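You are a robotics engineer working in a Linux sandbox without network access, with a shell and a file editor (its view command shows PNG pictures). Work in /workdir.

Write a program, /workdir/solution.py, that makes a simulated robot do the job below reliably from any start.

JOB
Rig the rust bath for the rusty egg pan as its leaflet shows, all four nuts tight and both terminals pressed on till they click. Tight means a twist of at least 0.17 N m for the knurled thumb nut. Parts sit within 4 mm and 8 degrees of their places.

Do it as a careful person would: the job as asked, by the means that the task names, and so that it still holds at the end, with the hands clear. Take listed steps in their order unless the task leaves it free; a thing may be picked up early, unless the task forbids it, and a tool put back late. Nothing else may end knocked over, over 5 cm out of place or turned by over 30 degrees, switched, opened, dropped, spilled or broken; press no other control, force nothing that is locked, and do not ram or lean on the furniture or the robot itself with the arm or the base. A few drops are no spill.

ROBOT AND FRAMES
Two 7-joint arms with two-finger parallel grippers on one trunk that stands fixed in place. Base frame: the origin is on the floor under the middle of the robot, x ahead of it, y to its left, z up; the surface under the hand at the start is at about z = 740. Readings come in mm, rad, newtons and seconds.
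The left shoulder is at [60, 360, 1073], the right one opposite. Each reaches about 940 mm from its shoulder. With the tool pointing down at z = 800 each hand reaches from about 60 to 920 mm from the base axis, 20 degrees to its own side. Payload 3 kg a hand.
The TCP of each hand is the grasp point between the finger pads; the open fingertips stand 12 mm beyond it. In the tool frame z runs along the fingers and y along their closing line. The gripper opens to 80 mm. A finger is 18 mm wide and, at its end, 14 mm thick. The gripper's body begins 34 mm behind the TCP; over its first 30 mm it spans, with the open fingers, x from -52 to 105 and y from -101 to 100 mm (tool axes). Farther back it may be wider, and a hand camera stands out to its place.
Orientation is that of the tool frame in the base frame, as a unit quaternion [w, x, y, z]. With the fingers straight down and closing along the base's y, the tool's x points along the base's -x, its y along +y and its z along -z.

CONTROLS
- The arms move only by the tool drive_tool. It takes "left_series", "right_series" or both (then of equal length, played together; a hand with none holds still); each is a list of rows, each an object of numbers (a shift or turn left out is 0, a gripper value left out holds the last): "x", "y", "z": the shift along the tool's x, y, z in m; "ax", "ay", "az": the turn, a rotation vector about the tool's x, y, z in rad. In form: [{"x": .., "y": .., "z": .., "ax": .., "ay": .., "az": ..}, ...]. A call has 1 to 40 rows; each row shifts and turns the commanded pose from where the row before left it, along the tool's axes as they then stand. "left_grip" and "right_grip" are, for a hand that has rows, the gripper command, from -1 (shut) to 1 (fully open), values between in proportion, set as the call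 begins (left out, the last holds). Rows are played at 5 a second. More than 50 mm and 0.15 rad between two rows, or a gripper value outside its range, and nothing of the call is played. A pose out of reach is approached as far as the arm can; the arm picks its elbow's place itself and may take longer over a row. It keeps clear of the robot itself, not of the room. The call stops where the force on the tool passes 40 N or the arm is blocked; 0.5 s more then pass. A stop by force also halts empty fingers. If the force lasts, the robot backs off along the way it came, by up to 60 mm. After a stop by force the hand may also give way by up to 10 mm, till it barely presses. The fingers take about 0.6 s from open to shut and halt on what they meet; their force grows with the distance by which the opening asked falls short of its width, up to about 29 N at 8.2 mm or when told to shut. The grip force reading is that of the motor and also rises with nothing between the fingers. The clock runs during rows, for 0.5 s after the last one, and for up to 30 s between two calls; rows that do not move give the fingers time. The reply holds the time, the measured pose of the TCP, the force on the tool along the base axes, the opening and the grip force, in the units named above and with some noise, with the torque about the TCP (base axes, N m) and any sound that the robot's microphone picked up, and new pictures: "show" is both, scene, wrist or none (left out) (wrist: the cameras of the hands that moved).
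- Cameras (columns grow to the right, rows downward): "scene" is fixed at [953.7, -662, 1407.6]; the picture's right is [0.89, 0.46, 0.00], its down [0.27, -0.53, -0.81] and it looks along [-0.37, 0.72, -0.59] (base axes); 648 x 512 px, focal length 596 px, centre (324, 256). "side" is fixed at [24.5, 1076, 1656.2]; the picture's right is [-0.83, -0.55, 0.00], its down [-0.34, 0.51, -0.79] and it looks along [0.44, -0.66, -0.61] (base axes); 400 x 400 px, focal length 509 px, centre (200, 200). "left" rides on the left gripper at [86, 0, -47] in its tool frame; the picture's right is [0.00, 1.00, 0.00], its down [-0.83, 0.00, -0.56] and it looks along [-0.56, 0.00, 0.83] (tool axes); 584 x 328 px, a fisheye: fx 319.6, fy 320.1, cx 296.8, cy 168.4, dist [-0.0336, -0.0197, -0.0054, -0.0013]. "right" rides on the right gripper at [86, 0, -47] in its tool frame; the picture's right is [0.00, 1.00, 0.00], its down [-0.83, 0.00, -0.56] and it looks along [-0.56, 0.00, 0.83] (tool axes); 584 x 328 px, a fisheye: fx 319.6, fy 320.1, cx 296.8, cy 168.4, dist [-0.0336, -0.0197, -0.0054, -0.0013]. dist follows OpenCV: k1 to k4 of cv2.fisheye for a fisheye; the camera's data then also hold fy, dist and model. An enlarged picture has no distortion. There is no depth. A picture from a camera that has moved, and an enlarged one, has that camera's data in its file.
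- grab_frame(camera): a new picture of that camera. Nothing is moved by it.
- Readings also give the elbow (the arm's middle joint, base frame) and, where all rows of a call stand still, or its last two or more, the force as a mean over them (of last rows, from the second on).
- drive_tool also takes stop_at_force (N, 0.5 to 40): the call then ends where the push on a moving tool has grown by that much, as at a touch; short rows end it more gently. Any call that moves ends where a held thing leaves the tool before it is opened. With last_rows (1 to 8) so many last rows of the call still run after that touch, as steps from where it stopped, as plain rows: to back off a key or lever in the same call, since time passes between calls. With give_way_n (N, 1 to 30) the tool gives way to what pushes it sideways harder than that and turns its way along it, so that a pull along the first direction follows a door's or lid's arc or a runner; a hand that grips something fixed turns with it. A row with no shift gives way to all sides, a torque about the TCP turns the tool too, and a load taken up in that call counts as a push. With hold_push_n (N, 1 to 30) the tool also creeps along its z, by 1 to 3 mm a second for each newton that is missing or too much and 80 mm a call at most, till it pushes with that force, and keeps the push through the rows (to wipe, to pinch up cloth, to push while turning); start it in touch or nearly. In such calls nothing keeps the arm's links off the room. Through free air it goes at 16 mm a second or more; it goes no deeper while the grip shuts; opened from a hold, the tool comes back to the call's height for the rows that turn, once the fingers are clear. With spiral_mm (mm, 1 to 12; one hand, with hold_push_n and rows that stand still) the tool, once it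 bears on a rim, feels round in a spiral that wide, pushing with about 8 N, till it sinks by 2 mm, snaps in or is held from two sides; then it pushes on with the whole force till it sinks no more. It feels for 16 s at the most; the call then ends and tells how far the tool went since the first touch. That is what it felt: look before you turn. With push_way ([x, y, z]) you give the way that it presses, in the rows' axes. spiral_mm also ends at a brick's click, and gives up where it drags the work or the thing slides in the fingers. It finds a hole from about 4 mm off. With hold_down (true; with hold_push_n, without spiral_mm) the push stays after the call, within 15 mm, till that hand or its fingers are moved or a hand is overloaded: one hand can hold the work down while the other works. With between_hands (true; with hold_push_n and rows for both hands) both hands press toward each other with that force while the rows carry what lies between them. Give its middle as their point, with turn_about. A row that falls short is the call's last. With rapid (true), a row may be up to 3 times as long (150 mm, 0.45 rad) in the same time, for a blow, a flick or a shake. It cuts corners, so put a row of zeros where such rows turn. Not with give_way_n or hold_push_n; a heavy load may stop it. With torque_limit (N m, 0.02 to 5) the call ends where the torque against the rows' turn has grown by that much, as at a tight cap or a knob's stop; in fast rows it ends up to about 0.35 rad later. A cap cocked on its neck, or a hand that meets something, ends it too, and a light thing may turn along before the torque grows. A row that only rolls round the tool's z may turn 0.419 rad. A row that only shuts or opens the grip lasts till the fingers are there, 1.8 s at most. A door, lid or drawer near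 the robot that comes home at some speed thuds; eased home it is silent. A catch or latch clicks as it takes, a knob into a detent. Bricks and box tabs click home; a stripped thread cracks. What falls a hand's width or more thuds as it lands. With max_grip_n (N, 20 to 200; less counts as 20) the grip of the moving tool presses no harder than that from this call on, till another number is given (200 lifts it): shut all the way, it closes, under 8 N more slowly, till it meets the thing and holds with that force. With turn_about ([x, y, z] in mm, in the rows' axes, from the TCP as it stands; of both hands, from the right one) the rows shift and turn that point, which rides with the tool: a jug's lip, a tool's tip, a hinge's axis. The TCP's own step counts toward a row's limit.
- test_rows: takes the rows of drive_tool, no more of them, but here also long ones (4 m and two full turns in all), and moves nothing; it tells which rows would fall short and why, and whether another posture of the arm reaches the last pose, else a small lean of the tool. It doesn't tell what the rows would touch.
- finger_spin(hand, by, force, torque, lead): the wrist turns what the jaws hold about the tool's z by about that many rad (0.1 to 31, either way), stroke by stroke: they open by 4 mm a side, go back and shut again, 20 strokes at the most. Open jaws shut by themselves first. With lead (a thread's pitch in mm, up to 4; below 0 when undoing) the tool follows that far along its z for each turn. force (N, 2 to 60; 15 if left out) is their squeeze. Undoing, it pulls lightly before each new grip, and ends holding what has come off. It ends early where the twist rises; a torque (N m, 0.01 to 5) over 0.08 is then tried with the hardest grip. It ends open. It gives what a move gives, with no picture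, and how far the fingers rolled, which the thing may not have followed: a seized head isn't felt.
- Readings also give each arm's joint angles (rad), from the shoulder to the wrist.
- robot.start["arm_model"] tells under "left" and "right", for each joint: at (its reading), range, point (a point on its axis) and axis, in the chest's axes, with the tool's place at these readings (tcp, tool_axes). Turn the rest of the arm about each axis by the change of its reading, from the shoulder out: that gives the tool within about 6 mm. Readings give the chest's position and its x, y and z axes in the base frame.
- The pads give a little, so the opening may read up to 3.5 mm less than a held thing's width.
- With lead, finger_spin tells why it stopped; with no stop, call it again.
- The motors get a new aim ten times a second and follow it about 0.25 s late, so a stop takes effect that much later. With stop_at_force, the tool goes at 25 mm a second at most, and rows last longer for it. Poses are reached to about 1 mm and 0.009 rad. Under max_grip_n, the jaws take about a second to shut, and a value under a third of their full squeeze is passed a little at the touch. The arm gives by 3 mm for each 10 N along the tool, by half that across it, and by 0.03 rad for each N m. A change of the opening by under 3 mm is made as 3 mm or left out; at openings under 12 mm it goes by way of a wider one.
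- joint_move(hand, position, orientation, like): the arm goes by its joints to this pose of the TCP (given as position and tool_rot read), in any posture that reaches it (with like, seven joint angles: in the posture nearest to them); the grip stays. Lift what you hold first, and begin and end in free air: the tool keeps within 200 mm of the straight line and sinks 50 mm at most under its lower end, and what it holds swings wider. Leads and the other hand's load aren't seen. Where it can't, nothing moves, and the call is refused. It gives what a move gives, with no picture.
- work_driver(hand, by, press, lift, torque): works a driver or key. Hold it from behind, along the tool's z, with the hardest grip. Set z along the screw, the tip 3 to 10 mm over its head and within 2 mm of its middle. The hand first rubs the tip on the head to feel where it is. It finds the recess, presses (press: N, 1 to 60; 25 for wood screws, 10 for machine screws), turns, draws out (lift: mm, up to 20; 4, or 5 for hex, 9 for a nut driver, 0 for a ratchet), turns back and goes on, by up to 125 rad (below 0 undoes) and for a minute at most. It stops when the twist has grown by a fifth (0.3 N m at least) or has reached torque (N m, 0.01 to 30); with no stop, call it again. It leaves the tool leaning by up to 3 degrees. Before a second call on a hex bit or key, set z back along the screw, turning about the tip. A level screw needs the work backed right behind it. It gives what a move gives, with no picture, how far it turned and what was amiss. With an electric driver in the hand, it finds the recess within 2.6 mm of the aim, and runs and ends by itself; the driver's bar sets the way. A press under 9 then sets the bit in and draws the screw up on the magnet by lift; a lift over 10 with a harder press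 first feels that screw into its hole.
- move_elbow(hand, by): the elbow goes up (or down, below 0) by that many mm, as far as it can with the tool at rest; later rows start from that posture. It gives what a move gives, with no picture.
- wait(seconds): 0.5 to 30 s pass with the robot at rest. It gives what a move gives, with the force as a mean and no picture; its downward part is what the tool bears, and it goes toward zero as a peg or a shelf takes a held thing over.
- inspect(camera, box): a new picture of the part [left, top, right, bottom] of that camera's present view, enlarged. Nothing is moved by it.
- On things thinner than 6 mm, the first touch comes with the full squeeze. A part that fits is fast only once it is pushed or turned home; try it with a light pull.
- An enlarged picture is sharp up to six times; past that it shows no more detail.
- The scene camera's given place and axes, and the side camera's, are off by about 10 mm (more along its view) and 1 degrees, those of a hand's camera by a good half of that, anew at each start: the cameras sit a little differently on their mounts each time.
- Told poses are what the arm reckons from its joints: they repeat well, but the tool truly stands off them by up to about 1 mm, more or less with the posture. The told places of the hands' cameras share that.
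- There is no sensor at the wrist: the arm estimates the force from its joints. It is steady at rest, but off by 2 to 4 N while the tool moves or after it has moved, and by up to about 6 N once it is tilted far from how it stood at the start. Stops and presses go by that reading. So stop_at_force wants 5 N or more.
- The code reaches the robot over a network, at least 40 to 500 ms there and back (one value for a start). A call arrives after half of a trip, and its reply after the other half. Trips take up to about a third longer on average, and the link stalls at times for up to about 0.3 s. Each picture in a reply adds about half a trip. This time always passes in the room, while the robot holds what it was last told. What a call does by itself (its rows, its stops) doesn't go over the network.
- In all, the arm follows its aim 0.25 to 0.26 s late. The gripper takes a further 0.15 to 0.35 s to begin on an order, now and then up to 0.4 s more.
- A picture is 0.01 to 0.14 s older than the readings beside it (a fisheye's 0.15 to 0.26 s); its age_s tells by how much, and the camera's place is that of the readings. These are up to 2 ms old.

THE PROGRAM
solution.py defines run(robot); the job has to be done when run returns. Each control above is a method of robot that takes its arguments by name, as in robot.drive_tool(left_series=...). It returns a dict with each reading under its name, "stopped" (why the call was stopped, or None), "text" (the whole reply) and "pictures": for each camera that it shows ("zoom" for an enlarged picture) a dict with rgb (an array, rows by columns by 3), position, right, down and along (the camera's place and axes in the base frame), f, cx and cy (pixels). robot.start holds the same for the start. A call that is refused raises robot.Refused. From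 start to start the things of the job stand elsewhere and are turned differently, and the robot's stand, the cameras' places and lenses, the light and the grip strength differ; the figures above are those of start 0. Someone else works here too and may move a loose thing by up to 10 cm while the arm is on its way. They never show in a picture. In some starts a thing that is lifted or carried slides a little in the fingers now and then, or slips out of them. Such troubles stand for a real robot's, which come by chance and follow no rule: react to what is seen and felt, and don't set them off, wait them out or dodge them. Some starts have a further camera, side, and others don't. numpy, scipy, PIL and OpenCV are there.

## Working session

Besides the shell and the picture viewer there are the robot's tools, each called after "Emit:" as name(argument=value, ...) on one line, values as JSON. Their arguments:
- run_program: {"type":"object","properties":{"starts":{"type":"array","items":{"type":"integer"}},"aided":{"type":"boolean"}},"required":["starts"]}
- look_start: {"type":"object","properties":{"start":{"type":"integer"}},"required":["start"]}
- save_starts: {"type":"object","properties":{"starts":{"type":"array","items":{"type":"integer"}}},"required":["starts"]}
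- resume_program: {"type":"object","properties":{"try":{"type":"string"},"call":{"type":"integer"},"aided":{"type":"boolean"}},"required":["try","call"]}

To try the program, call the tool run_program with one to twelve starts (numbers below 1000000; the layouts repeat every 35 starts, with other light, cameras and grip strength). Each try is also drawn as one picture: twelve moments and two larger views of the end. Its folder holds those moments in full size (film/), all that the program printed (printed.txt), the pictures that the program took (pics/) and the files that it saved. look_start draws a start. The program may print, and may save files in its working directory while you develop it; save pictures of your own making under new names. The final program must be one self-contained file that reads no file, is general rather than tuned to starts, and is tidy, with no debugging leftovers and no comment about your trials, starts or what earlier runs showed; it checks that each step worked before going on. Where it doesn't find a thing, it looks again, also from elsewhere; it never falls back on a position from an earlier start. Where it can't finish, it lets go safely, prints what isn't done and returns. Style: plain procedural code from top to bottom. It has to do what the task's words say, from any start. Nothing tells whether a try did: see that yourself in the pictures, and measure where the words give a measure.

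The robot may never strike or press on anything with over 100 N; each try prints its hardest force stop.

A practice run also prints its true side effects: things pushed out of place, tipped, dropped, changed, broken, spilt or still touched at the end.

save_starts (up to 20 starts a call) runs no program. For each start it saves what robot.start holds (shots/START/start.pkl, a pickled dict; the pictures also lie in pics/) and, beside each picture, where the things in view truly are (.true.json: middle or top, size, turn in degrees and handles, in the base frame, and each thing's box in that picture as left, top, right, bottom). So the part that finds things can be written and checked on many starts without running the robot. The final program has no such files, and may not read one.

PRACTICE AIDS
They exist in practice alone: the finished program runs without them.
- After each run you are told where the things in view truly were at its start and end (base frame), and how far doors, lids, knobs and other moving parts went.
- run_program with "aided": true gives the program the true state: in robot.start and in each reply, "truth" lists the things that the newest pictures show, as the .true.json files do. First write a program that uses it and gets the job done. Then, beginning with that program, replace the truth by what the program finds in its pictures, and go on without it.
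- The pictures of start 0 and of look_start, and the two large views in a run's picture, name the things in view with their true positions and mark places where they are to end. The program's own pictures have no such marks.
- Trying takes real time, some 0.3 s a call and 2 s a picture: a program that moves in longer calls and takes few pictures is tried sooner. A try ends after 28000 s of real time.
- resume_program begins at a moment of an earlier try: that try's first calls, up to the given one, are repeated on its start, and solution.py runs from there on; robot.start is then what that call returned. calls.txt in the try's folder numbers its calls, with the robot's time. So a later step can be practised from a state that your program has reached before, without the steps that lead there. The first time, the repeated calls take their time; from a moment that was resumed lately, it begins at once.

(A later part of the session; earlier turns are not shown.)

```bash
cd /workdir && cat src/30_motion* src/40_calibrate*
```

```text
# ---------------------------------------------------------------- moving and looking

def call(control, **arguments):
    reply = getattr(LINK['robot'], control)(**arguments)
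    NOW.update({key: value for key, value in reply.items() if key != 'pictures'})
    SOUNDS.append(str(reply.get('heard')))
    return reply


def told_pose(hand):
    w, x, y, z = NOW[hand + '_tool_rot']
    return frame(NOW[hand + '_position'], Rotation.from_quat([x, y, z, w]).as_rotvec())


def tool(hand):
    return inv(BASE[hand]) @ told_pose(hand)


def aimed(hand):
    return inv(BASE[hand]) @ AIM[hand]


def width(hand):
    return NOW[hand + '_gripper_width']


def hand_shape(hand, whole=True):
    fingers = both_fingers(FINGER, width(hand))
    return moved(joined(fingers, PALM) if whole else fingers, tool(hand))


def poses_between(hand, start, goal, step):
    """The poses on the straight way, a row apart; the wrist turns the way round that stays within its range."""
    (lean0, yaw0), (lean1, yaw1) = lean_and_yaw(hand, start), lean_and_yaw(hand, goal)
    angle = norm(lean1 - lean0) + math.radians(abs(yaw1 - yaw0))
    count = max(1, math.ceil(max(norm(goal[:3, 3] - start[:3, 3]) / step, angle / min(0.14, step / 100))))
    return [frame((1 - t) * start[:3, 3] + t * goal[:3, 3], (1 - t) * lean0 + t * lean1) @ downward(yaw=(1 - t) * yaw0 + t * yaw1)
            for t in np.arange(1, count + 1) / count]


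def rows_for(start, poses):
    steps = [inv(a) @ b for a, b in zip([start] + poses, poses)]
    return [dict(zip(('x', 'y', 'z', 'ax', 'ay', 'az'), map(float, [*step[:3, 3] / 1000, *turn_of(step)]))) for step in steps]


def path_through(hand, goals, step):
    """The base-frame poses of the rows that lead through the goals, with a row of rest at each."""
    poses = [AIM[hand]]
    for goal in goals:
        poses += poses_between(hand, poses[-1], BASE[hand] @ goal, step)
        poses.append(poses[-1])
    return poses[1:]


def move(hand, *goals, step=45.0, opening=None, **options):
    """Drives through the goals. Gives True where nothing stopped the hand."""
    if opening is not None:
        options[hand + '_grip'] = float(np.clip(opening / 40 - 1, -1, 1))
    poses = path_through(hand, goals, step)
    for first in range(0, len(poses), 40):
        batch = poses[first:first + 40]
        reply = call('drive_tool', **{hand + '_series': rows_for(AIM[hand], batch)}, **options)
        AIM[hand] = told_pose(hand)
        miss = inv(batch[-1]) @ AIM[hand]
        for name, part in PARTS.items():
            if part['hand'] == hand and 'left the tool' in (reply['stopped'] or ''):
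                part['hand'] = None
                raise Trouble(f'the {name} slipped out of the fingers')
        if reply['stopped'] or norm(miss[:3, 3]) > 12:
            return False
        # The motors' aims are coarse: a small miss says little about the commanded pose.
        AIM[hand] = AIM[hand] @ inv(frame(np.clip(0.75 * miss[:3, 3], -0.55, 0.55), np.clip(0.75 * turn_of(miss), -0.005, 0.005)))
    return True


def must_move(hand, *goals, **options):
    if not move(hand, *goals, **options):
        raise Trouble(f'the {hand} hand was stopped on its way')


def set_opening(hand, opening):
    call('drive_tool', **{hand + '_series': [{'z': 0.0}], hand + '_grip': float(np.clip(opening / 40 - 1, -1, 1))})


def reachable(hand, *goals):
    poses = [AIM[hand]]
    for goal in goals:
        poses += poses_between(hand, poses[-1], BASE[hand] @ goal, 150)[2::3] + [BASE[hand] @ goal]
    try:
        return 'every row is in reach' in call('test_rows', **{hand + '_series': rows_for(poses[0], poses[1:])})['text']
    except LINK['robot'].Refused:
        return False


def at_height(pose, z):
    return shift(z=z - pose[2, 3]) @ pose


def wrist_is_clear(hand, goal):
    """Whether the wrist, as it is bent now, stays off everything when the hand is shifted to the goal."""
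    model, pose = LINK['robot'].start['arm_model'][hand], np.eye(4)
    for point, axis, at, angle in list(zip(model['point'], model['axis'], model['at'], NOW[hand + '_joint angles']))[:5]:
        pose = pose @ frame(point, np.multiply(axis, angle - at)) @ inv(frame(point))
    wrist = inv(BASE[hand]) @ frame(NOW['chest position']) @ pose @ frame(model['point'][5], swing((0, 0, 1), model['axis'][5]))
    return over(apply(wrist, skin(WRIST['solids'], 15)) + (goal - tool(hand))[:3, 3], swollen(height_map(), 3)).min() > 0


def route(hand, start, goal):
    """The way to the goal: up till the hand and its load clear everything on the way, across and down."""
    load = [solid for part in PARTS.values() if part['hand'] == hand for solid in moved(part['shape'], part['grip'])['solids']]
    points = skin(both_fingers(FINGER, 80)['solids'] + PALM['solids'] + load, 12)
    heights = np.maximum(swollen(height_map(), 18), 85) + 18
    level = max(pose[2, 3] - over(apply(pose, points), heights).min() for pose in [start] + poses_between(hand, start, goal, 20))
    return [at_height(pose, level) for pose in (start, goal) if pose[2, 3] < level - 1] + [goal]


def travel(hand, goal, opening=None, above=0.0):
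    """Goes to a pose `above` mm over the goal, slowly and ready to stop where the hand comes down near something."""
    end = shift(z=above) @ goal
    points = apply(end, skin(both_fingers(FINGER, opening or width(hand))['solids'] + PALM['solids'], 10))
    wary = 6 - over(points, swollen(height_map(), 9)).min()
    way = route(hand, aimed(hand), shift(z=max(wary, 0)) @ end)
    descent = [way.pop()] if goal[2, 3] < 130 and len(way) > 1 and norm((way[-1] - way[-2])[:2]) < 1e-6 else []
    arrived = move(hand, *way, opening=opening)
    if arrived and not wrist_is_clear(hand, goal):
        call('move_elbow', hand=hand, by=300)
    if not (arrived and wrist_is_clear(hand, goal) and move(hand, *descent)):
        AWKWARD[hand].append(goal)
        raise Trouble(f'the {hand} arm does not get to where it is wanted')
    if wary > 0:
        must_move(hand, end, step=6, stop_at_force=12)


def approach(hand, goal, opening=None):
    """Goes as near to a viewpoint as the arm can."""
    move(hand, *route(hand, aimed(hand), goal), opening=opening)


def park(hand):
    goal = inv(BASE[hand]) @ downward((400, SIDE[hand] * 580, 1100))
    if norm(aimed(hand)[:3, 3] - goal[:3, 3]) > 20:
        travel(hand, goal)


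def viewpoint(point, distance, yaw, pitch):
    """The tool pose that has the point in the middle of the hand camera's picture."""
    return downward(point, yaw, pitch) @ inv(frame(apply(TOLD_CAMERA, (0, 0, distance))))


def look(hand, point=None, size=0.0):
    """An enlarged picture of that hand's camera: `size` mm round the point, or else the widest square."""
    half, middle = 164, np.array([297, 164])
    if point is not None:
        camera = dict(LINK['lens'][hand], pose=tool(hand) @ MOUNT[hand] @ TOLD_CAMERA)
        half = int(np.clip(camera['f'] * math.atan2(size / 2, norm(point - camera['pose'][:3, 3])), 40, 164))
        middle = np.clip(project(camera, point), half, [584 - half, 328 - half]).astype(int)
    box = [int(v) for v in (*(middle - half), *(middle + half))]
    return make_view(call('inspect', camera=hand, box=box)['pictures']['zoom'], hand)
# ---------------------------------------------------------------- finding the tank and calibrating the hands on it

def likeliest_tank(views, poses, gap):
    scores = sum(outline_contrast(dict(view, cue=blueness(view)), TANK_BODY, np.array(poses), gap) for view in views)
    return [poses[i] for i in np.argsort(-scores)]


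def tank_candidates(pictures):
    """Places in the base frame where the pictures show something like the blue tank, the likeliest first."""
    grid = [shift(x, y, 752) for x in range(250, 800, 12) for y in range(-350, 450, 12)]
    found = []
    for pose in likeliest_tank([make_view(picture) for picture in pictures.values()], grid, 10)[:400]:
        if all(norm(pose[:3, 3] - other[:3, 3]) > 70 for other in found):
            found.append(pose)
    return found[:3]


def finger_mount(views):
    """The camera's mount as far as the open finger pads tell it."""
    offsets = np.array([shift(*xyz) for xyz in itertools.product(np.arange(-16, 16, 1.5), repeat=3)])
    scores = sum(outline_contrast(dict(view, cue=darkness(view), pose=view['told']), both_fingers(PAD, 80),
                                  view['told_tool'] @ offsets, 1.0) for view in views)
    return inv(offsets[scores.argmax()])


def nearby_tank(views, base, mount):
    grid = [base @ shift(x, y) @ spin('z', turn) for x in range(-48, 49, 6) for y in range(-48, 49, 6) for turn in range(-21, 22, 3)]
    return likeliest_tank([dict(view, pose=camera_pose(view, mount)) for view in views], grid, 4)[0]


def fit_tank(views, base, mount, rough):
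    """Fits the tank's frame and the camera's mount together to the tank and the finger pads in the views."""
    pads = both_fingers(PAD, 80)
    darks = [dict(view, cue=darkness(view), blockers=[]) for view in views]
    views = [dict(view, blockers=moved(both_fingers(FINGER, 80), view['told_tool'])['solids']) for view in views]
    views = [dict(view, cue=blueness(view)) for view in views] if rough else views

    def unpack(x):
        return base @ frame(x[:3], (0, 0, x[3])), mount @ frame(x[4:7], x[7:])

    def scene(x):
        tank, camera = unpack(x)
        return ([(dict(view, pose=camera_pose(view, camera)), TANK_RIM if rough else TANK, tank) for view in views]
                + [(dict(view, pose=camera_pose(view, camera)), pads, view['told_tool']) for view in darks] * 3)

    x, quality = fit_edges(scene, [10, 10, 3, 0.05, 3, 3, 3, 0.012, 0.012, 0.012], (10, 7, 5, 3, 2) if rough else (2, 1.5, 1, 1))
    return (*unpack(x), quality)


def board_tint(hand, views):
    points = np.array([[x, y, 0.0] for x in range(-110, 240, 8) for y in range(-250, 250, 8)])
    colours = []
    for view in views:
        view = dict(view, pose=inv(BASE[hand]) @ camera_pose(view, MOUNT[hand]))
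        pixels = project(view, points)
        seen = in_picture(view, pixels) & ~hidden(points, view['pose'][:3, 3], solids_of(PARTS), 15)
        colours.append(sample(view['smooth'], pixels[None])[0, seen])
    return 2 * np.log(np.median(np.concatenate(colours), axis=0))


def calibrate(hand):
    """Looks at the tank from four sides. Gives True where it was found; sets that hand's frame, mount and tint."""
    views = []
    for yaw, pitch in ((0, -30), (-50, 0), (40, -5), (120, -5)):
        approach(hand, viewpoint((0, 0, 103), 265, -SIDE[hand] * yaw, pitch), opening=80)
        views.append(look(hand))
        if len(views) == 1:
            BASE[hand] = nearby_tank(views, BASE[hand], np.eye(4))
    mount = finger_mount(views)
    base, mount, _ = fit_tank(views, nearby_tank(views, BASE[hand], mount), mount, True)
    base, mount, quality = fit_tank(views, base, mount, False)
    if quality > 0.55:
        BASE[hand], MOUNT[hand] = base, mount
        TINT[hand] = board_tint(hand, views)
    return quality > 0.55


def find_tank(robot):
    LINK.update(robot=robot, lens={hand: make_view(robot.start['pictures'][hand]) for hand in OTHER})
    NOW.update({key: value for key, value in robot.start.items() if key != 'pictures'})
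    AIM.update({hand: told_pose(hand) for hand in OTHER})
    pictures = robot.start['pictures']
    for _ in range(2):
        for candidate in tank_candidates(pictures):
            BASE.update(left=candidate, right=candidate)
            MOUNT.update(left=np.eye(4), right=np.eye(4))
            park('right')
            found = calibrate('left')
            park('left')
            BASE['right'] = BASE['left']
            if found and calibrate('right'):
                return
        pictures = {camera: call('grab_frame', camera=camera)['pictures'][camera] for camera in pictures}
    raise Trouble('the tank was not found')


def follow_tank(hand):
    """Looks whether the tank has been pushed. What is seated on it goes along."""
    old, views = PARTS['tank']['pose'], []
    for yaw, pitch in ((30, -20), (100, -10)):
        approach(hand, old @ viewpoint((0, 0, 80), 400, -SIDE[hand] * yaw, pitch))
        views.append(among(look(hand), 'tank'))
    grid = [old @ shift(x, y) @ spin('z', turn) for x in range(-96, 97, 8) for y in range(-96, 97, 8) for turn in range(-16, 17, 4)]
    fits = []
    for guess in [old] + likeliest_tank(views, grid, 5)[:3]:
        guess, _ = fit_pose([dict(view, cue=blueness(view)) for view in views], joined(TANK_BODY, TANK_FOOT), guess,
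                            (5, 5, 0, 0, 0, 0.04), (10, 7, 5, 3, 2))
        fits.append(fit_pose(views, TANK, guess, (2, 2, 0, 0, 0, 0.02), (4, 3, 2, 1.5, 1, 1)))
    new, quality = max(fits, key=lambda fit: fit[1])
    if quality > 0.45 and apart(TANK, old, new) > 1.5:
        for name, part in PARTS.items():
            if part['done'] and name not in ('racks', 'clutter', 'post'):
                part['pose'] = new @ inv(old) @ part['pose']
```

```bash
cd /workdir && cat src/45_finding* src/50_planning*
```

```text
# ---------------------------------------------------------------- finding parts in pictures

def ramp(values, low, high):
    return np.clip((values - low) / (high - low), 0, 1)


def colour_of(view, colour):
    """How much each pixel has that colour, judged against the colour of the board."""
    red, green, blue = np.moveaxis(2 * np.log(view['smooth']) - view['tint'], 2, 0)
    glare = ramp(view['smooth'][..., :2].min(2), 0.88, 0.93) * ramp(green - red, 0.12, 0.18)
    grey = ramp(blue - red, 0.2, 0.4)
    if colour == 'brass':
        return np.maximum(ramp(green - blue, 0.2, 0.5) * ramp(red - green, 0.5, 0.3), glare)
    if colour == 'red':
        return ramp(red - green, 0.3, 0.55) * ramp(2 * green - red - blue, -0.35, -0.6)
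    if colour == 'rust':
        return ramp(red - green, 0.2, 0.35)
    if colour == 'yellow':
        return ramp(green - blue, 0.25, 0.5) * ramp(green, -2.4, -1.9)
    if colour == 'dark':
        return ramp(green, -0.9, -1.3)
    return grey * (ramp(green, -0.25, -0.5) if colour == 'black' else ramp(green, -2, -0.5))


def loose_parts():
    return [name for name, part in PARTS.items() if part['small'] and not part['done'] and not part['hand']]


def open_ground(view, name):
    """Which pixels show the table or the board, but for this part and the small ones."""
    size = view['rgb'].shape[0]
    pixels = np.stack(np.meshgrid(*[np.arange(1.5, size, 4)] * 2), -1)
    points = on_level(view, pixels, -2).reshape(-1, 3)
    free = ~hidden(points, view['pose'][:3, 3], among(view, name, *loose_parts())['blockers'], 2) & (points[:, 0] > TABLE_EDGE)
    return cv2.resize(free.reshape(pixels.shape[:2]).astype(np.float32), (size, size))


def heart_of(name):
    """The middle of the part's thickest piece, in its own frame."""
    return max(PARTS[name]['shape']['solids'], key=lambda solid: solid[1].prod())[0][:3, 3]


def fit_part(name, views, guess, spread, reaches=(4, 3, 2, 1, 1), pivot=None):
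    return fit_pose([among(view, name) for view in views], PARTS[name]['shape'], guess, spread, reaches, pivot)


def cue_for(view, name):
    """Where the view may show the part: by its colour, and in doubt before other things."""
    cue = colour_of(view, PARTS[name]['colour'])
    if PARTS[name]['colour'] == 'black':
        cue = np.maximum(cue, 0.75 * colour_of(view, 'dark'))
    return np.minimum(cue, 0.6 + 0.4 * open_ground(view, name))


def overlap(name, views, cues, pose):
    """How well the part's silhouette and its colour cover each other in the views."""
    outlines = [skin([solid], solid[1].max() / 4) for solid in moved(PARTS[name]['shape'], pose)['solids']]
    shares = []
    for view, cue in zip(views, cues):
        mask = np.zeros(cue.shape, np.uint8)
        for points in outlines:
            cv2.fillConvexPoly(mask, cv2.convexHull(np.rint(project(view, points)).astype(np.int32)), 1)
        halo = int(12 * view['f'] / norm(pose[:3, 3] - view['pose'][:3, 3]))
        near = cv2.dilate(mask, np.ones((halo, halo), np.uint8)) - mask
        shares.append(cue[mask > 0].sum() / (mask.sum() + cue[near > 0].sum() + 1))
    return np.mean(shares)


def resting_poses(name, place, ground):
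    """The part on each of its sides and turned every way, with its heart over the place."""
    sides = [spin('x', angle) for angle in np.linspace(0, 180, 9)] + [spin('y', 90)] * (PARTS[name]['turns'] < 4)
    groups = []
    for side in sides:
        side = side @ frame(-heart_of(name))
        lift = place[2] - over(place, ground) - apply(side, skin(PARTS[name]['shape']['solids'], 4))[:, 2].min()
        groups += np.split(np.array([shift(*place[:2], lift) @ spin('z', yaw) @ side for yaw in range(0, 360, 3)]), 6)
    return np.array(groups)


def likely_poses(name, views, cues, place):
    """Distinct poses about the place in which the part rests on something and lies within its colour, the likeliest first."""
    random = np.random.default_rng(0)
    solids = [(at, np.maximum(half - 0.7, 0.3), is_round) for at, half, is_round in PARTS[name]['shape']['solids']]
    points = random.permutation(skin(solids, 4))[:130]
    ground = height_map(name, *loose_parts())

    def best_of(groups):
        placed = placed_at(groups.reshape(-1, 4, 4), points)
        gap = over(placed, ground)
        filled = np.mean([sample(cue, project(view, placed)).mean(1) for view, cue in zip(views, cues)], axis=0)
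        scores = filled - 0.02 * np.clip(gap.min(1) - 2, 0, 10) - 0.5 * ramp(-gap, 0, 4).mean(1)
        return groups[np.arange(len(groups)), scores.reshape(len(groups), -1).argmax(1)]

    poses = best_of(resting_poses(name, place, ground))
    for size in np.geomspace(6, 0.5, 10):
        steps = np.array([frame(step[:3], (0, 0, 0.05 * step[3])) for step in random.normal(size=(20, 4)) * np.linspace(0, size, 20)[:, None]])
        pivots = np.array([frame(apply(pose, heart_of(name))) for pose in poses])
        poses = best_of(pivots[:, None] @ steps @ (inv(pivots) @ poses)[:, None])
    distinct = []
    for pose in sorted(poses, key=lambda pose: -overlap(name, views, cues, pose) - 0.05 * lies_flat(pose)):
        if all(pose[:3, 2] @ other[:3, 2] < 0.95 for other in distinct):
            distinct.append(pose)
    return distinct


def lies_flat(pose):
    return not 0.07 < abs(pose[2, 2]) < 0.99


def dot_agreement(name, views, pose):
    """A cap has a brass dot on its top and none below: above zero where the views bear this pose out."""
    total, spots = 0.0, np.array(list(itertools.product(np.linspace(-2.5, 2.5, 15), repeat=2)))
    for view, (z, sign) in itertools.product(views if 'cap' in name else [], ((22.5, 1), (0, -1))):
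        middle, eye = apply(pose, [[0, 0, z]]), view['pose'][:3, 3]
        if sign * unit(eye - middle[0]) @ pose[:3, 2] > 0.15 and not hidden(middle, eye, among(view, name)['blockers'])[0]:
            yellow = sample(colour_of(view, 'yellow'), project(view, middle + spots @ view['pose'][:3, :2].T)[None])[0]
            total += sign * (np.sort(yellow)[-8:].mean() - 0.5)
    return total


def refined(name, views, pose):
    """The part's pose by its edges, and the quality of the fit. A part that seems to lie nearly flat does lie flat."""
    pivot = frame(apply(pose, heart_of(name)))
    pose, quality = fit_part(name, views, pose, (2, 2, 1.5, 0.08, 0.08, 0.08), (4, 3, 2, 1.5, 1, 1), pivot)
    if not lies_flat(pose):
        return pose, quality
    axis, pivot = pose[:3, 2], frame(apply(pose, heart_of(name)))
    flat = unit(axis * ([0, 0, 1] if abs(axis[2]) > 0.5 else [1, 1, 0]))
    return fit_part(name, views, pivot @ frame(turn=swing(axis, flat)) @ inv(pivot) @ pose, (1, 1, 1, 0, 0, 0.04), (1.5, 1), pivot)


def upended(name, pose):
    return pose @ frame(heart_of(name)) @ spin('y', 180) @ frame(-heart_of(name))


def search_pose(name, views, place):
    """The part's likeliest pose about the place, how well it covers its colour and how well its edges fit."""
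    cues = [cue_for(view, name) for view in views]
    seeds = likely_poses(name, views, cues, place)
    seeds = [seed for seed in seeds if lies_flat(seed)][:7] + [seed for seed in seeds if not lies_flat(seed)][:5]

    def judged(seed):
        pose, quality = refined(name, views, seed)
        cover = overlap(name, views, cues, pose)
        return cover + 1.5 * quality + 0.3 * dot_agreement(name, views, pose), pose, cover, quality

    fits = sorted(map(judged, seeds), key=lambda fit: -fit[0])
    fits += [judged(upended(name, fit[1])) for fit in fits[:2] if 'cap' in name]
    return max(fits, key=lambda fit: fit[0])[1:]


def blobs(view, name):
    """The places on the open ground that have the part's colour."""
    scale = view['f'] / view['pose'][2, 3]
    cue = cv2.GaussianBlur(colour_of(view, PARTS[name]['colour']) * open_ground(view, name), (0, 0), 5 * scale)
    found = []
    while cue.max() > 0.35 and len(found) < 8:
        pixel = cv2.minMaxLoc(cue)[3]
        cv2.circle(cue, pixel, int(22 * scale), 0, -1)
        found.append(on_level(view, pixel, 8))
    return found
# ---------------------------------------------------------------- choosing grips and places

GAPS = (9.0, 6.0)
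LET_GO_GAP = 6.0
HANDY_TOP = np.array([-0.5, -0.87, 1])    # a part whose top points about this way is easily set upright
CLOSING = {'x': [spin('z', 90)], 'y': [np.eye(4)], 'z': [spin('x', 90), spin('x', -90)]}
RANDOM = np.random.default_rng(0)


def turned(pose, count, rest=np.eye(4)):
    return np.array([pose @ spin('z', 360 * k / count) @ rest for k in range(count)])


def room_in(heights):
    """The height map widened by each of the margins that a hand wants."""
    return {margin: swollen(heights, margin) for margin in (2, 4, 5, 7, 8, 11)}


def wrist_frames(shoulder, poses):
    """For each tool pose: where the wrist's last bend lies while the elbow is high, with z along that joint."""
    along = poses[:, :3, 2]
    back = poses[:, :3, 3] - 207 * along
    axis = unit(np.cross(along, 0.65 * (shoulder - back) + [0, 0, 260]))
    frames, toward = poses.copy(), np.cross(axis, along)
    frames[:, :3] = np.stack([along, toward, axis, back + 88 * toward], axis=2)
    return frames


def awkwardness(hand, poses, openings, room):
    """For each tool pose: how it strains the arm and how near the hand comes to things; infinite where it can't be."""
    shoulder = apply(inv(BASE[hand]), (60, SIDE[hand] * 360, 1073))
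    wrists = wrist_frames(shoulder, poses)
    lean, roll = np.degrees(np.arccos(np.clip(-poses[:, 2, 2], -1, 1))), np.abs(poses[:, 2, 1])
    yaw = np.arctan2(-poses[:, 0, 1], poses[:, 1, 1]) + SIDE[hand] * math.radians(60)
    outward = (poses[:, :2, 2] * unit(poses[:, :2, 3] - shoulder[:2])).sum(1)
    costs = (lean / 45) ** 2 + 4 * roll - 0.3 * np.cos(yaw) + 2 * ramp(outward, 0.2, 0.7) + RANDOM.uniform(0.3, 0.4, len(poses))
    costs[(lean > 92) | (roll > 0.25) | (outward > 0.58) | (norm(wrists[:, :3, 3] - shoulder, axis=1) > 704)] = np.inf
    fingers = [solid for size in openings for solid in both_fingers(FINGER, size)['solids']]
    bodies = (poses, skin(fingers, 6), 0), (poses, skin(PALM['solids'], 13), 3), (wrists, skin(WRIST['solids'], 25), 3)
    for frames, points, extra in bodies if room else ():
        for some in np.array_split(np.flatnonzero(np.isfinite(costs)), len(poses) // 500 + 1):
            placed = placed_at(frames[some], points)
            for margin, above, fine in ((2, 1, np.inf), (4, 1.8, 1.5), (8, 2.4, 0.6)):
                costs[some] += np.where(over(placed, room[margin + extra]).min(1) < above + extra, fine, 0)
    return costs


def first_reachable(hand, poses, costs, missed):
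    """The index of the cheapest pose that the hand can get to, or None. Poses out of reach are noted in `missed`."""
    for index in np.argsort(costs)[:np.isfinite(costs).sum()]:
        pose = poses[index]
        if any(norm(turn_of(inv(other) @ pose)) < 0.3 and norm((other - pose)[:3, 3]) < 25 for other in missed + AWKWARD[hand]):
            continue
        park(OTHER[hand])
        if reachable(hand, *route(hand, aimed(hand), pose)):
            return index
        missed.append(pose)
    return None


def holds_of(name):
    """The ways to pinch the part, each with its width and a cost for being off the middle of the pads."""
    body = skin(PARTS[name]['shape']['solids'], 3)
    found = []
    for height, axis, size in PARTS[name]['pinches']:
        hand = joined(both_fingers(FINGER, size + 1), PALM)['solids']
        for closing, angle, back, side in itertools.product(CLOSING[axis], range(0, 360, 10), (0, 4, 7.5, 10), (0, -4, 4)):
            hold = shift(z=height) @ closing @ spin('y', angle) @ shift(side, 0, -back)
            if not inside(apply(inv(hold), body), hand).any():
                found.append((hold, size, (back / 8) ** 2 + (side / 4) ** 2))
    return found


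def places_for(name):
    """Where the part may go next, from the seat to a mere roomy spot: its poses there and the holds that will do."""
    part = PARTS[name]
    yield turned(on_tank(part['seat']), part['turns']), [(part['hold'], part['width'], 0)], True
    holds, body = holds_of(name), skin(part['shape']['solids'], 4)
    if apart(part['shape'], part['pose'], part['stand']) > 40 or tilt_of(part['pose']) > 10:
        yield turned(part['stand'], 36 if part['small'] else part['turns']), holds, False
    heights = swollen(height_map(name), 6)
    lying = [spin(axis, 90 * sign) for axis in ('y' if part['turns'] > 4 else 'yx') for sign in SIGNS]
    for sides, spot in itertools.product(([np.eye(4)], lying) if 'nut' in name or 'cap' in name else (lying,), ROOMY_SPOTS):
        sides = [side @ frame(-heart_of(name)) for side in sides]
        poses = np.concatenate([turned(frame(spot) @ shift(z=-apply(side, body)[:, 2].min()), 18, side) for side in sides])
        if norm(apply(part['pose'], heart_of(name)) - spot) > 40:
            yield poses[(over(placed_at(poses, body), heights).min(1) > -0.5) & (poses[:, :3, 2] @ HANDY_TOP > 0.3)], holds, False


def costs_of(hand, poses, holds, room, gap):
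    """The tool poses for each hold on each of the part's poses, and their awkwardness."""
    tools = poses[None] @ np.array([hold for hold, _, _ in holds])[:, None]
    sizes, costs = np.array([size for _, size, _ in holds]), np.zeros(tools.shape[:2])
    for size in set(sizes):
        costs[sizes == size] = awkwardness(hand, tools[sizes == size].reshape(-1, 4, 4), (size, size + gap), room).reshape(-1, len(poses))
    return tools, costs


def hands_for(name):
    return PARTS[name]['taker'], OTHER[PARTS[name]['taker']]


def plan(name, gap):
    """How the part is to be taken, if it can be: the hold, its width, the opening, where it goes and whether that is its seat."""
    part = PARTS[name]
    room = room_in(height_map(name))
    twins = turned(part['pose'], 90 if part['turns'] > 4 and gap < GAPS[0] else part['turns'])
    known, missed = {}, {'left': [], 'right': []}
    for (targets, holds, is_seat), hand in ((place, hand) for place in places_for(name) for hand in hands_for(name)):
        if (hand, is_seat) not in known:
            known[hand, is_seat] = costs_of(hand, twins, holds, room, gap)
        picks, pick_costs = known[hand, is_seat]
        usable = np.flatnonzero(np.isfinite(pick_costs.min(1)))
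        if not len(usable) or not len(targets):
            continue
        puts, put_costs = costs_of(hand, targets, [holds[k] for k in usable], None if is_seat else room, LET_GO_GAP - 1)
        totals = pick_costs.min(1)[usable] + put_costs.min(1) + [holds[k][2] for k in usable]
        for row in np.argsort(totals)[:np.isfinite(totals).sum()]:
            twin = first_reachable(hand, picks[usable[row]], pick_costs[usable[row]], missed[hand])
            target = None if twin is None else first_reachable(hand, puts[row], put_costs[row], missed[hand])
            if target is not None:
                part.update(pose=twins[twin], taker=hand)
                hold, size, _ = holds[usable[row]]
                return hold, size, size + gap, targets[target], is_seat
    return None


def plan_drag(name):
    """A tool pose with the shut fingertips on the part's top, and a shift that takes the part to where it can be pinched."""
    part = PARTS[name]
    hand, pose, room = part['taker'], part['pose'], room_in(height_map(name))
    heart, body = apply(pose, heart_of(name)), apply(pose, skin(part['shape']['solids'], 3))
    touches = list(itertools.product(range(0, 360, 10), (0, 10, -10, 20, -20, 30, -30, -45), (0, 5, -5), (0, 7, -7)))
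    poses = np.array([shift(*heart[:2], body[:, 2].max()) @ spin('z', yaw) @ downward((x, y, 0), 0, pitch) @ shift(-8 * np.sign(pitch), 0, -12)
                      for yaw, pitch, x, y in touches])
    extras = np.array([abs(pitch) / 20 + abs(x) / 4 + abs(y) / 14 for _, pitch, x, y in touches])
    costs = awkwardness(hand, poses, [2], room) + extras
    keep = np.argsort(costs)[:min(150, np.isfinite(costs).sum())]
    poses, extras = poses[keep], extras[keep]
    rolls = part['turns'] > 4 and tilt_of(pose) > 20
    ways = [sign * unit(pose[:3, 2] * [1, 1, 0]) for sign in SIGNS] if rolls else turned(np.eye(4), 12)[:, :3, 0]
    holds = [hold for hold in holds_of(name) if hold[2] in ((7.5 / 8) ** 2, (10 / 8) ** 2)]
    ground, options = height_map(name), []
    for way in (length * direction for direction in ways for length in (15, 28, 42, 60)):
        stages = np.linspace(0.25, 1, 4)[:, None] * way
        underfoot = over(heart + 1.2 * stages, ground) - over(heart, ground)
        if over(body + stages[:, None], room[2]).min() < -3 or underfoot.max() > 3:
            continue
        costs = np.max([awkwardness(hand, frame(share * way) @ poses, [2], room) for share in (0, 0.5, 1)], axis=0) + extras
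        after = costs_of(hand, frame(way) @ turned(pose, part['turns']), holds, room, GAPS[0])[1].min() if np.isfinite(costs).any() else np.inf
        options += [(cost + after + norm(way) / 30, start, way) for cost, start in zip(costs, poses)]
    best = first_reachable(hand, [start for _, start, _ in options], np.array([cost for cost, _, _ in options]), [])
    if best is None:
        raise Trouble(f'the {hand} hand cannot get at the {name}')
    return options[best][1:]
```

```bash
cd /workdir && cat src/55_locating* src/70_job*
```

```text
# ---------------------------------------------------------------- looking for the parts

def middle_and_size(name, pose):
    points = apply(pose, PARTS[name]['shape']['edges'][:, 0])
    return (points.min(0) + points.max(0)) / 2, norm(np.ptp(points, axis=0))


def look_at(hand, name, pose):
    middle, size = middle_and_size(name, pose)
    return look(hand, middle, size + 50)


def close_ups(hand, name, pose):
    """Two pictures from different sides of the place where the part is thought to be."""
    place = apply(pose, heart_of(name))
    size = 2 * norm(PARTS[name]['shape']['edges'][:, 0] - heart_of(name), axis=1).max() + 40
    poses = np.array([viewpoint(place, max(190, size) + more, yaw, pitch)
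                      for more in (0, 50, 110, 180) for yaw in range(0, 360, 20) for pitch in (0, -16)])
    eyes = (poses @ TOLD_CAMERA)[:, :3, 3]
    ways = unit(eyes - place)
    marks = place + [[x, y, 4] for x in (-9, 0, 9) for y in (-9, 0, 9)]
    others = solids_of(other for other in PARTS if other != name and other not in loose_parts())
    covered = hidden(np.tile(marks, (len(poses), 1)), np.repeat(eyes, len(marks), axis=0), others, 3).reshape(len(poses), -1).mean(1)
    costs = awkwardness(hand, poses, [80], room_in(swollen(height_map(name), 10) + 15)) + norm(eyes - place, axis=1) / 60 + 8 * covered
    views, missed = [], []
    for _ in range(2):
        best = first_reachable(hand, poses, costs, missed)
        if best is None:
            raise Trouble(f'the {hand} hand cannot get a view of the {name}')
        travel(hand, poses[best], opening=80)
        views.append(look(hand, place, size))
        costs = costs + 12 * np.abs(ways @ ways[best] - 0.65)
    call('move_elbow', hand=hand, by=300)
    return views


def survey(yaws):
    """Pictures of all the board from above."""
    views = []
    for hand in ('left', 'right'):
        for x, y in ((-90, 140), (160, 140), (160, 290), (-90, 290)):
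            poses = np.array([viewpoint((x, SIDE[hand] * y, 0), 380, -SIDE[hand] * yaw, pitch) for pitch in (-32, -18, 0) for yaw in yaws])
            best = first_reachable(hand, poses, np.arange(len(poses)), [])
            if best is not None:
                travel(hand, poses[best], opening=80)
                views.append(look(hand))
    return views


def sightings(name, views):
    """Rough poses of what looks like the part in the views, the likeliest first."""
    scored = []
    for view in views:
        for place in blobs(view, name):
            cues = [cue_for(view, name)]
            pose = likely_poses(name, [view], cues, place)[0]
            scored.append((overlap(name, [view], cues, pose) * (1 if in_picture(view, project(view, place), 25) else 0.5), pose))
    found = []
    for score, pose in sorted(scored, key=lambda entry: -entry[0]):
        if score > 0.15 and all(norm(apply(pose, heart_of(name)) - apply(other, heart_of(name))) > 19 for other in found):
            found.append(pose)
    return found


def guesses_for(name):
    """Where to look for the part: where it was last, then wherever a survey shows its like. Notes the other loose parts too."""
    if PARTS[name]['pose'] is not None:
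        yield PARTS[name]['pose']
    for yaws in ((90, 140, 30), (20, 160, 90)):
        views, seen = survey(yaws), {}
        for other in [name] + [loose for loose in loose_parts() if loose != name]:
            kind = other.rstrip(' 1234')
            if kind not in seen:
                seen[kind] = sightings(other, views)
                if other == name:
                    guesses = seen[kind][:5]
            PARTS[other]['pose'] = seen[kind].pop(0) if seen[kind] else None
        yield from guesses
    yield PARTS[name]['stand']


def examine(name, guess):
    """Looks closely at a small or strayed part. Gives its pose, or None where it isn't there."""
    part = PARTS[name]
    place = apply(guess, heart_of(name))
    part['taker'] = 'left' if apply(BASE['right'], place)[1] > 150 else 'right'
    views = close_ups(part['taker'], name, guess)
    if tilt_of(guess) < 10 and min(norm(guess[:3, 3] - home[:3, 3]) for home in (part['stand'], on_tank(part['seat']))) < 10:
        pose, quality = refined(name, views, guess)
        if quality > 0.45 and tilt_of(pose) < 10 and dot_agreement(name, views, pose) >= 0:
            return pose
    pose, cover, quality = search_pose(name, views, place)
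    if norm(apply(pose, heart_of(name)) - place) > 14 and cover > 0.3:
        pose, cover, quality = search_pose(name, close_ups(part['taker'], name, pose), apply(pose, heart_of(name)))
    return pose if cover > 0.3 and quality > 0.4 else None


def locate(name):
    part = PARTS[name]
    for guess in guesses_for(name):
        pose = examine(name, guess)
        if pose is not None:
            break
    else:
        part['pose'] = None
        raise Trouble(f'the {name} was not found')
    part['pose'] = pose
    for other in loose_parts():
        if other != name and PARTS[other]['pose'] is not None and norm(
                apply(PARTS[other]['pose'], heart_of(other)) - apply(pose, heart_of(name))) < 13:
            PARTS[other]['pose'] = None


def measure_post():
    pose, quality = fit_part('post', close_ups('right', 'post', POST_TOP), POST_TOP, (2, 2, 1, 0, 0, 0))
    if quality > 0.35:
        PARTS['post']['pose'] = pose
        for name in loose_parts():
            PARTS[name]['stand'] = pose @ inv(POST_TOP) @ PARTS[name]['stand']
# ---------------------------------------------------------------- the job

def choose_hand(name):
    """Picks a hand that reaches both the rack and the seat of a large part."""
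    part = PARTS[name]
    for hand, make_way in zip(hands_for(name), (watch_tank, park)):
        make_way(OTHER[hand])
        pick, put = part['stand'] @ part['hold'], on_tank(part['seat']) @ part['hold']
        if reachable(hand, *route(hand, aimed(hand), pick), shift(z=part['entry'] + 35) @ put, put):
            part['taker'] = hand
            return
    raise Trouble(f'neither hand can carry the {name} to its seat')


def check_rack(name):
    """Looks whether a large part stands in its rack, and notes how."""
    part = PARTS[name]
    choose_hand(name)
    middle, size = middle_and_size(name, part['stand'])
    approach(part['taker'], viewpoint(middle, max(1.15 * size, 230), 0, -10), opening=80)
    pose, quality = fit_part(name, [look_at(part['taker'], name, part['stand'])], part['stand'],
                             (3, 3, 0.4, *part['sway'], 0.04), (6, 4, 3, 2, 1, 1))
    if quality > 0.35:
        part['pose'] = pose
    return quality > 0.35


def advance(name):
    """Takes the part one step nearer to its seat: into the open, to a better stand or onto the seat itself."""
    part = PARTS[name]
    if not part['small'] and check_rack(name):
        way = part['hold'], part['width'], part['width'] + 20, on_tank(part['seat']), True
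    else:
        locate(name)
        way = plan(name, GAPS[0]) or plan(name, GAPS[1])
    if way is None:
        return drag(name)
    hold, size, opening, target, is_seat = way
    grasp(name, hold, size, opening)
    if not is_seat:
        lift(name)
        return put_down(name, target)
    seats = turned(on_tank(part['seat']), part['turns'])
    seat = min(seats, key=lambda seat: apart(part['shape'], seat, part['pose']))
    if not is_home(name, part['pose'], seat, part['proud'] + 1):
        SOUNDS.clear()
        lift(name)
        seat = lower_onto(name, target)
    fasten(name, seat)


def recover(name):
    """Gets the hand clear after a step that failed. A part that is still held goes back to where it was taken from."""
    part = PARTS[name]
    hand = part['taker']
    if part['hand'] and abs(width(hand) - part['size']) > 2.5:
        part['hand'] = None
    if not part['hand']:
        set_opening(hand, max(width(hand), part.get('size', 0)) + LET_GO_GAP)
    move(hand, shift(z=40) @ tool(hand), step=15)
    if part['hand']:
        try:
            put_down(name, part['pose'])
        except Trouble:
            if part['hand']:
                lay_aside(name)


def install(name):
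    failures = 0
    for _ in range(14):
        try:
            advance(name)
        except Trouble as trouble:
            print(f'Trying again: {trouble}.')
            failures += 1
            recover(name)
        if PARTS[name]['done']:
            return
        if failures > 6:
            break
    raise Trouble(f'the {name} could not be fitted')


def check_rig():
    """Looks the finished rig over from two sides."""
    views = []
    for yaw in (40, 130):
        approach('right', on_tank(viewpoint((0, 0, 140), 330, yaw, -5)), opening=80)
        views.append(registered(look('right')))
    for name, part in PARTS.items():
        if part['small'] or 'link' in name:
            pose, quality = fit_part(name, views, part['pose'], (1.5, 1.5, 1, 0.02, 0.02, 0.02))
            part['done'] = quality > 0.2 and is_home(name, pose, part['pose'], 0)


def stand_clear():
    """Lets go of whatever is still held, on the first thing that bears it, and takes the hands away."""
    for name, part in PARTS.items():
        if part['hand']:
            lower(part['hand'], at_height(aimed(part['hand']), 0), force=7)
            let_go(name)
    for hand in BASE:
        park(hand)


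def run(robot):
    lay_out_kit()
    try:
        find_tank(robot)
        for name in [name for name, part in PARTS.items() if not part['done']]:
            if name == 'thermometer':
                measure_post()
            install(name)
        check_rig()
    except (Trouble, robot.Refused) as trouble:
        print(f'Stopping: {trouble}.')
    try:
        stand_clear()
    except (Trouble, robot.Refused) as trouble:
        print(f'The hands are not all clear: {trouble}.')
    undone = [name for name, part in PARTS.items() if not part['done']]
    print('Not done: ' + ', '.join(undone) if undone else 'The rust bath is rigged.')
```

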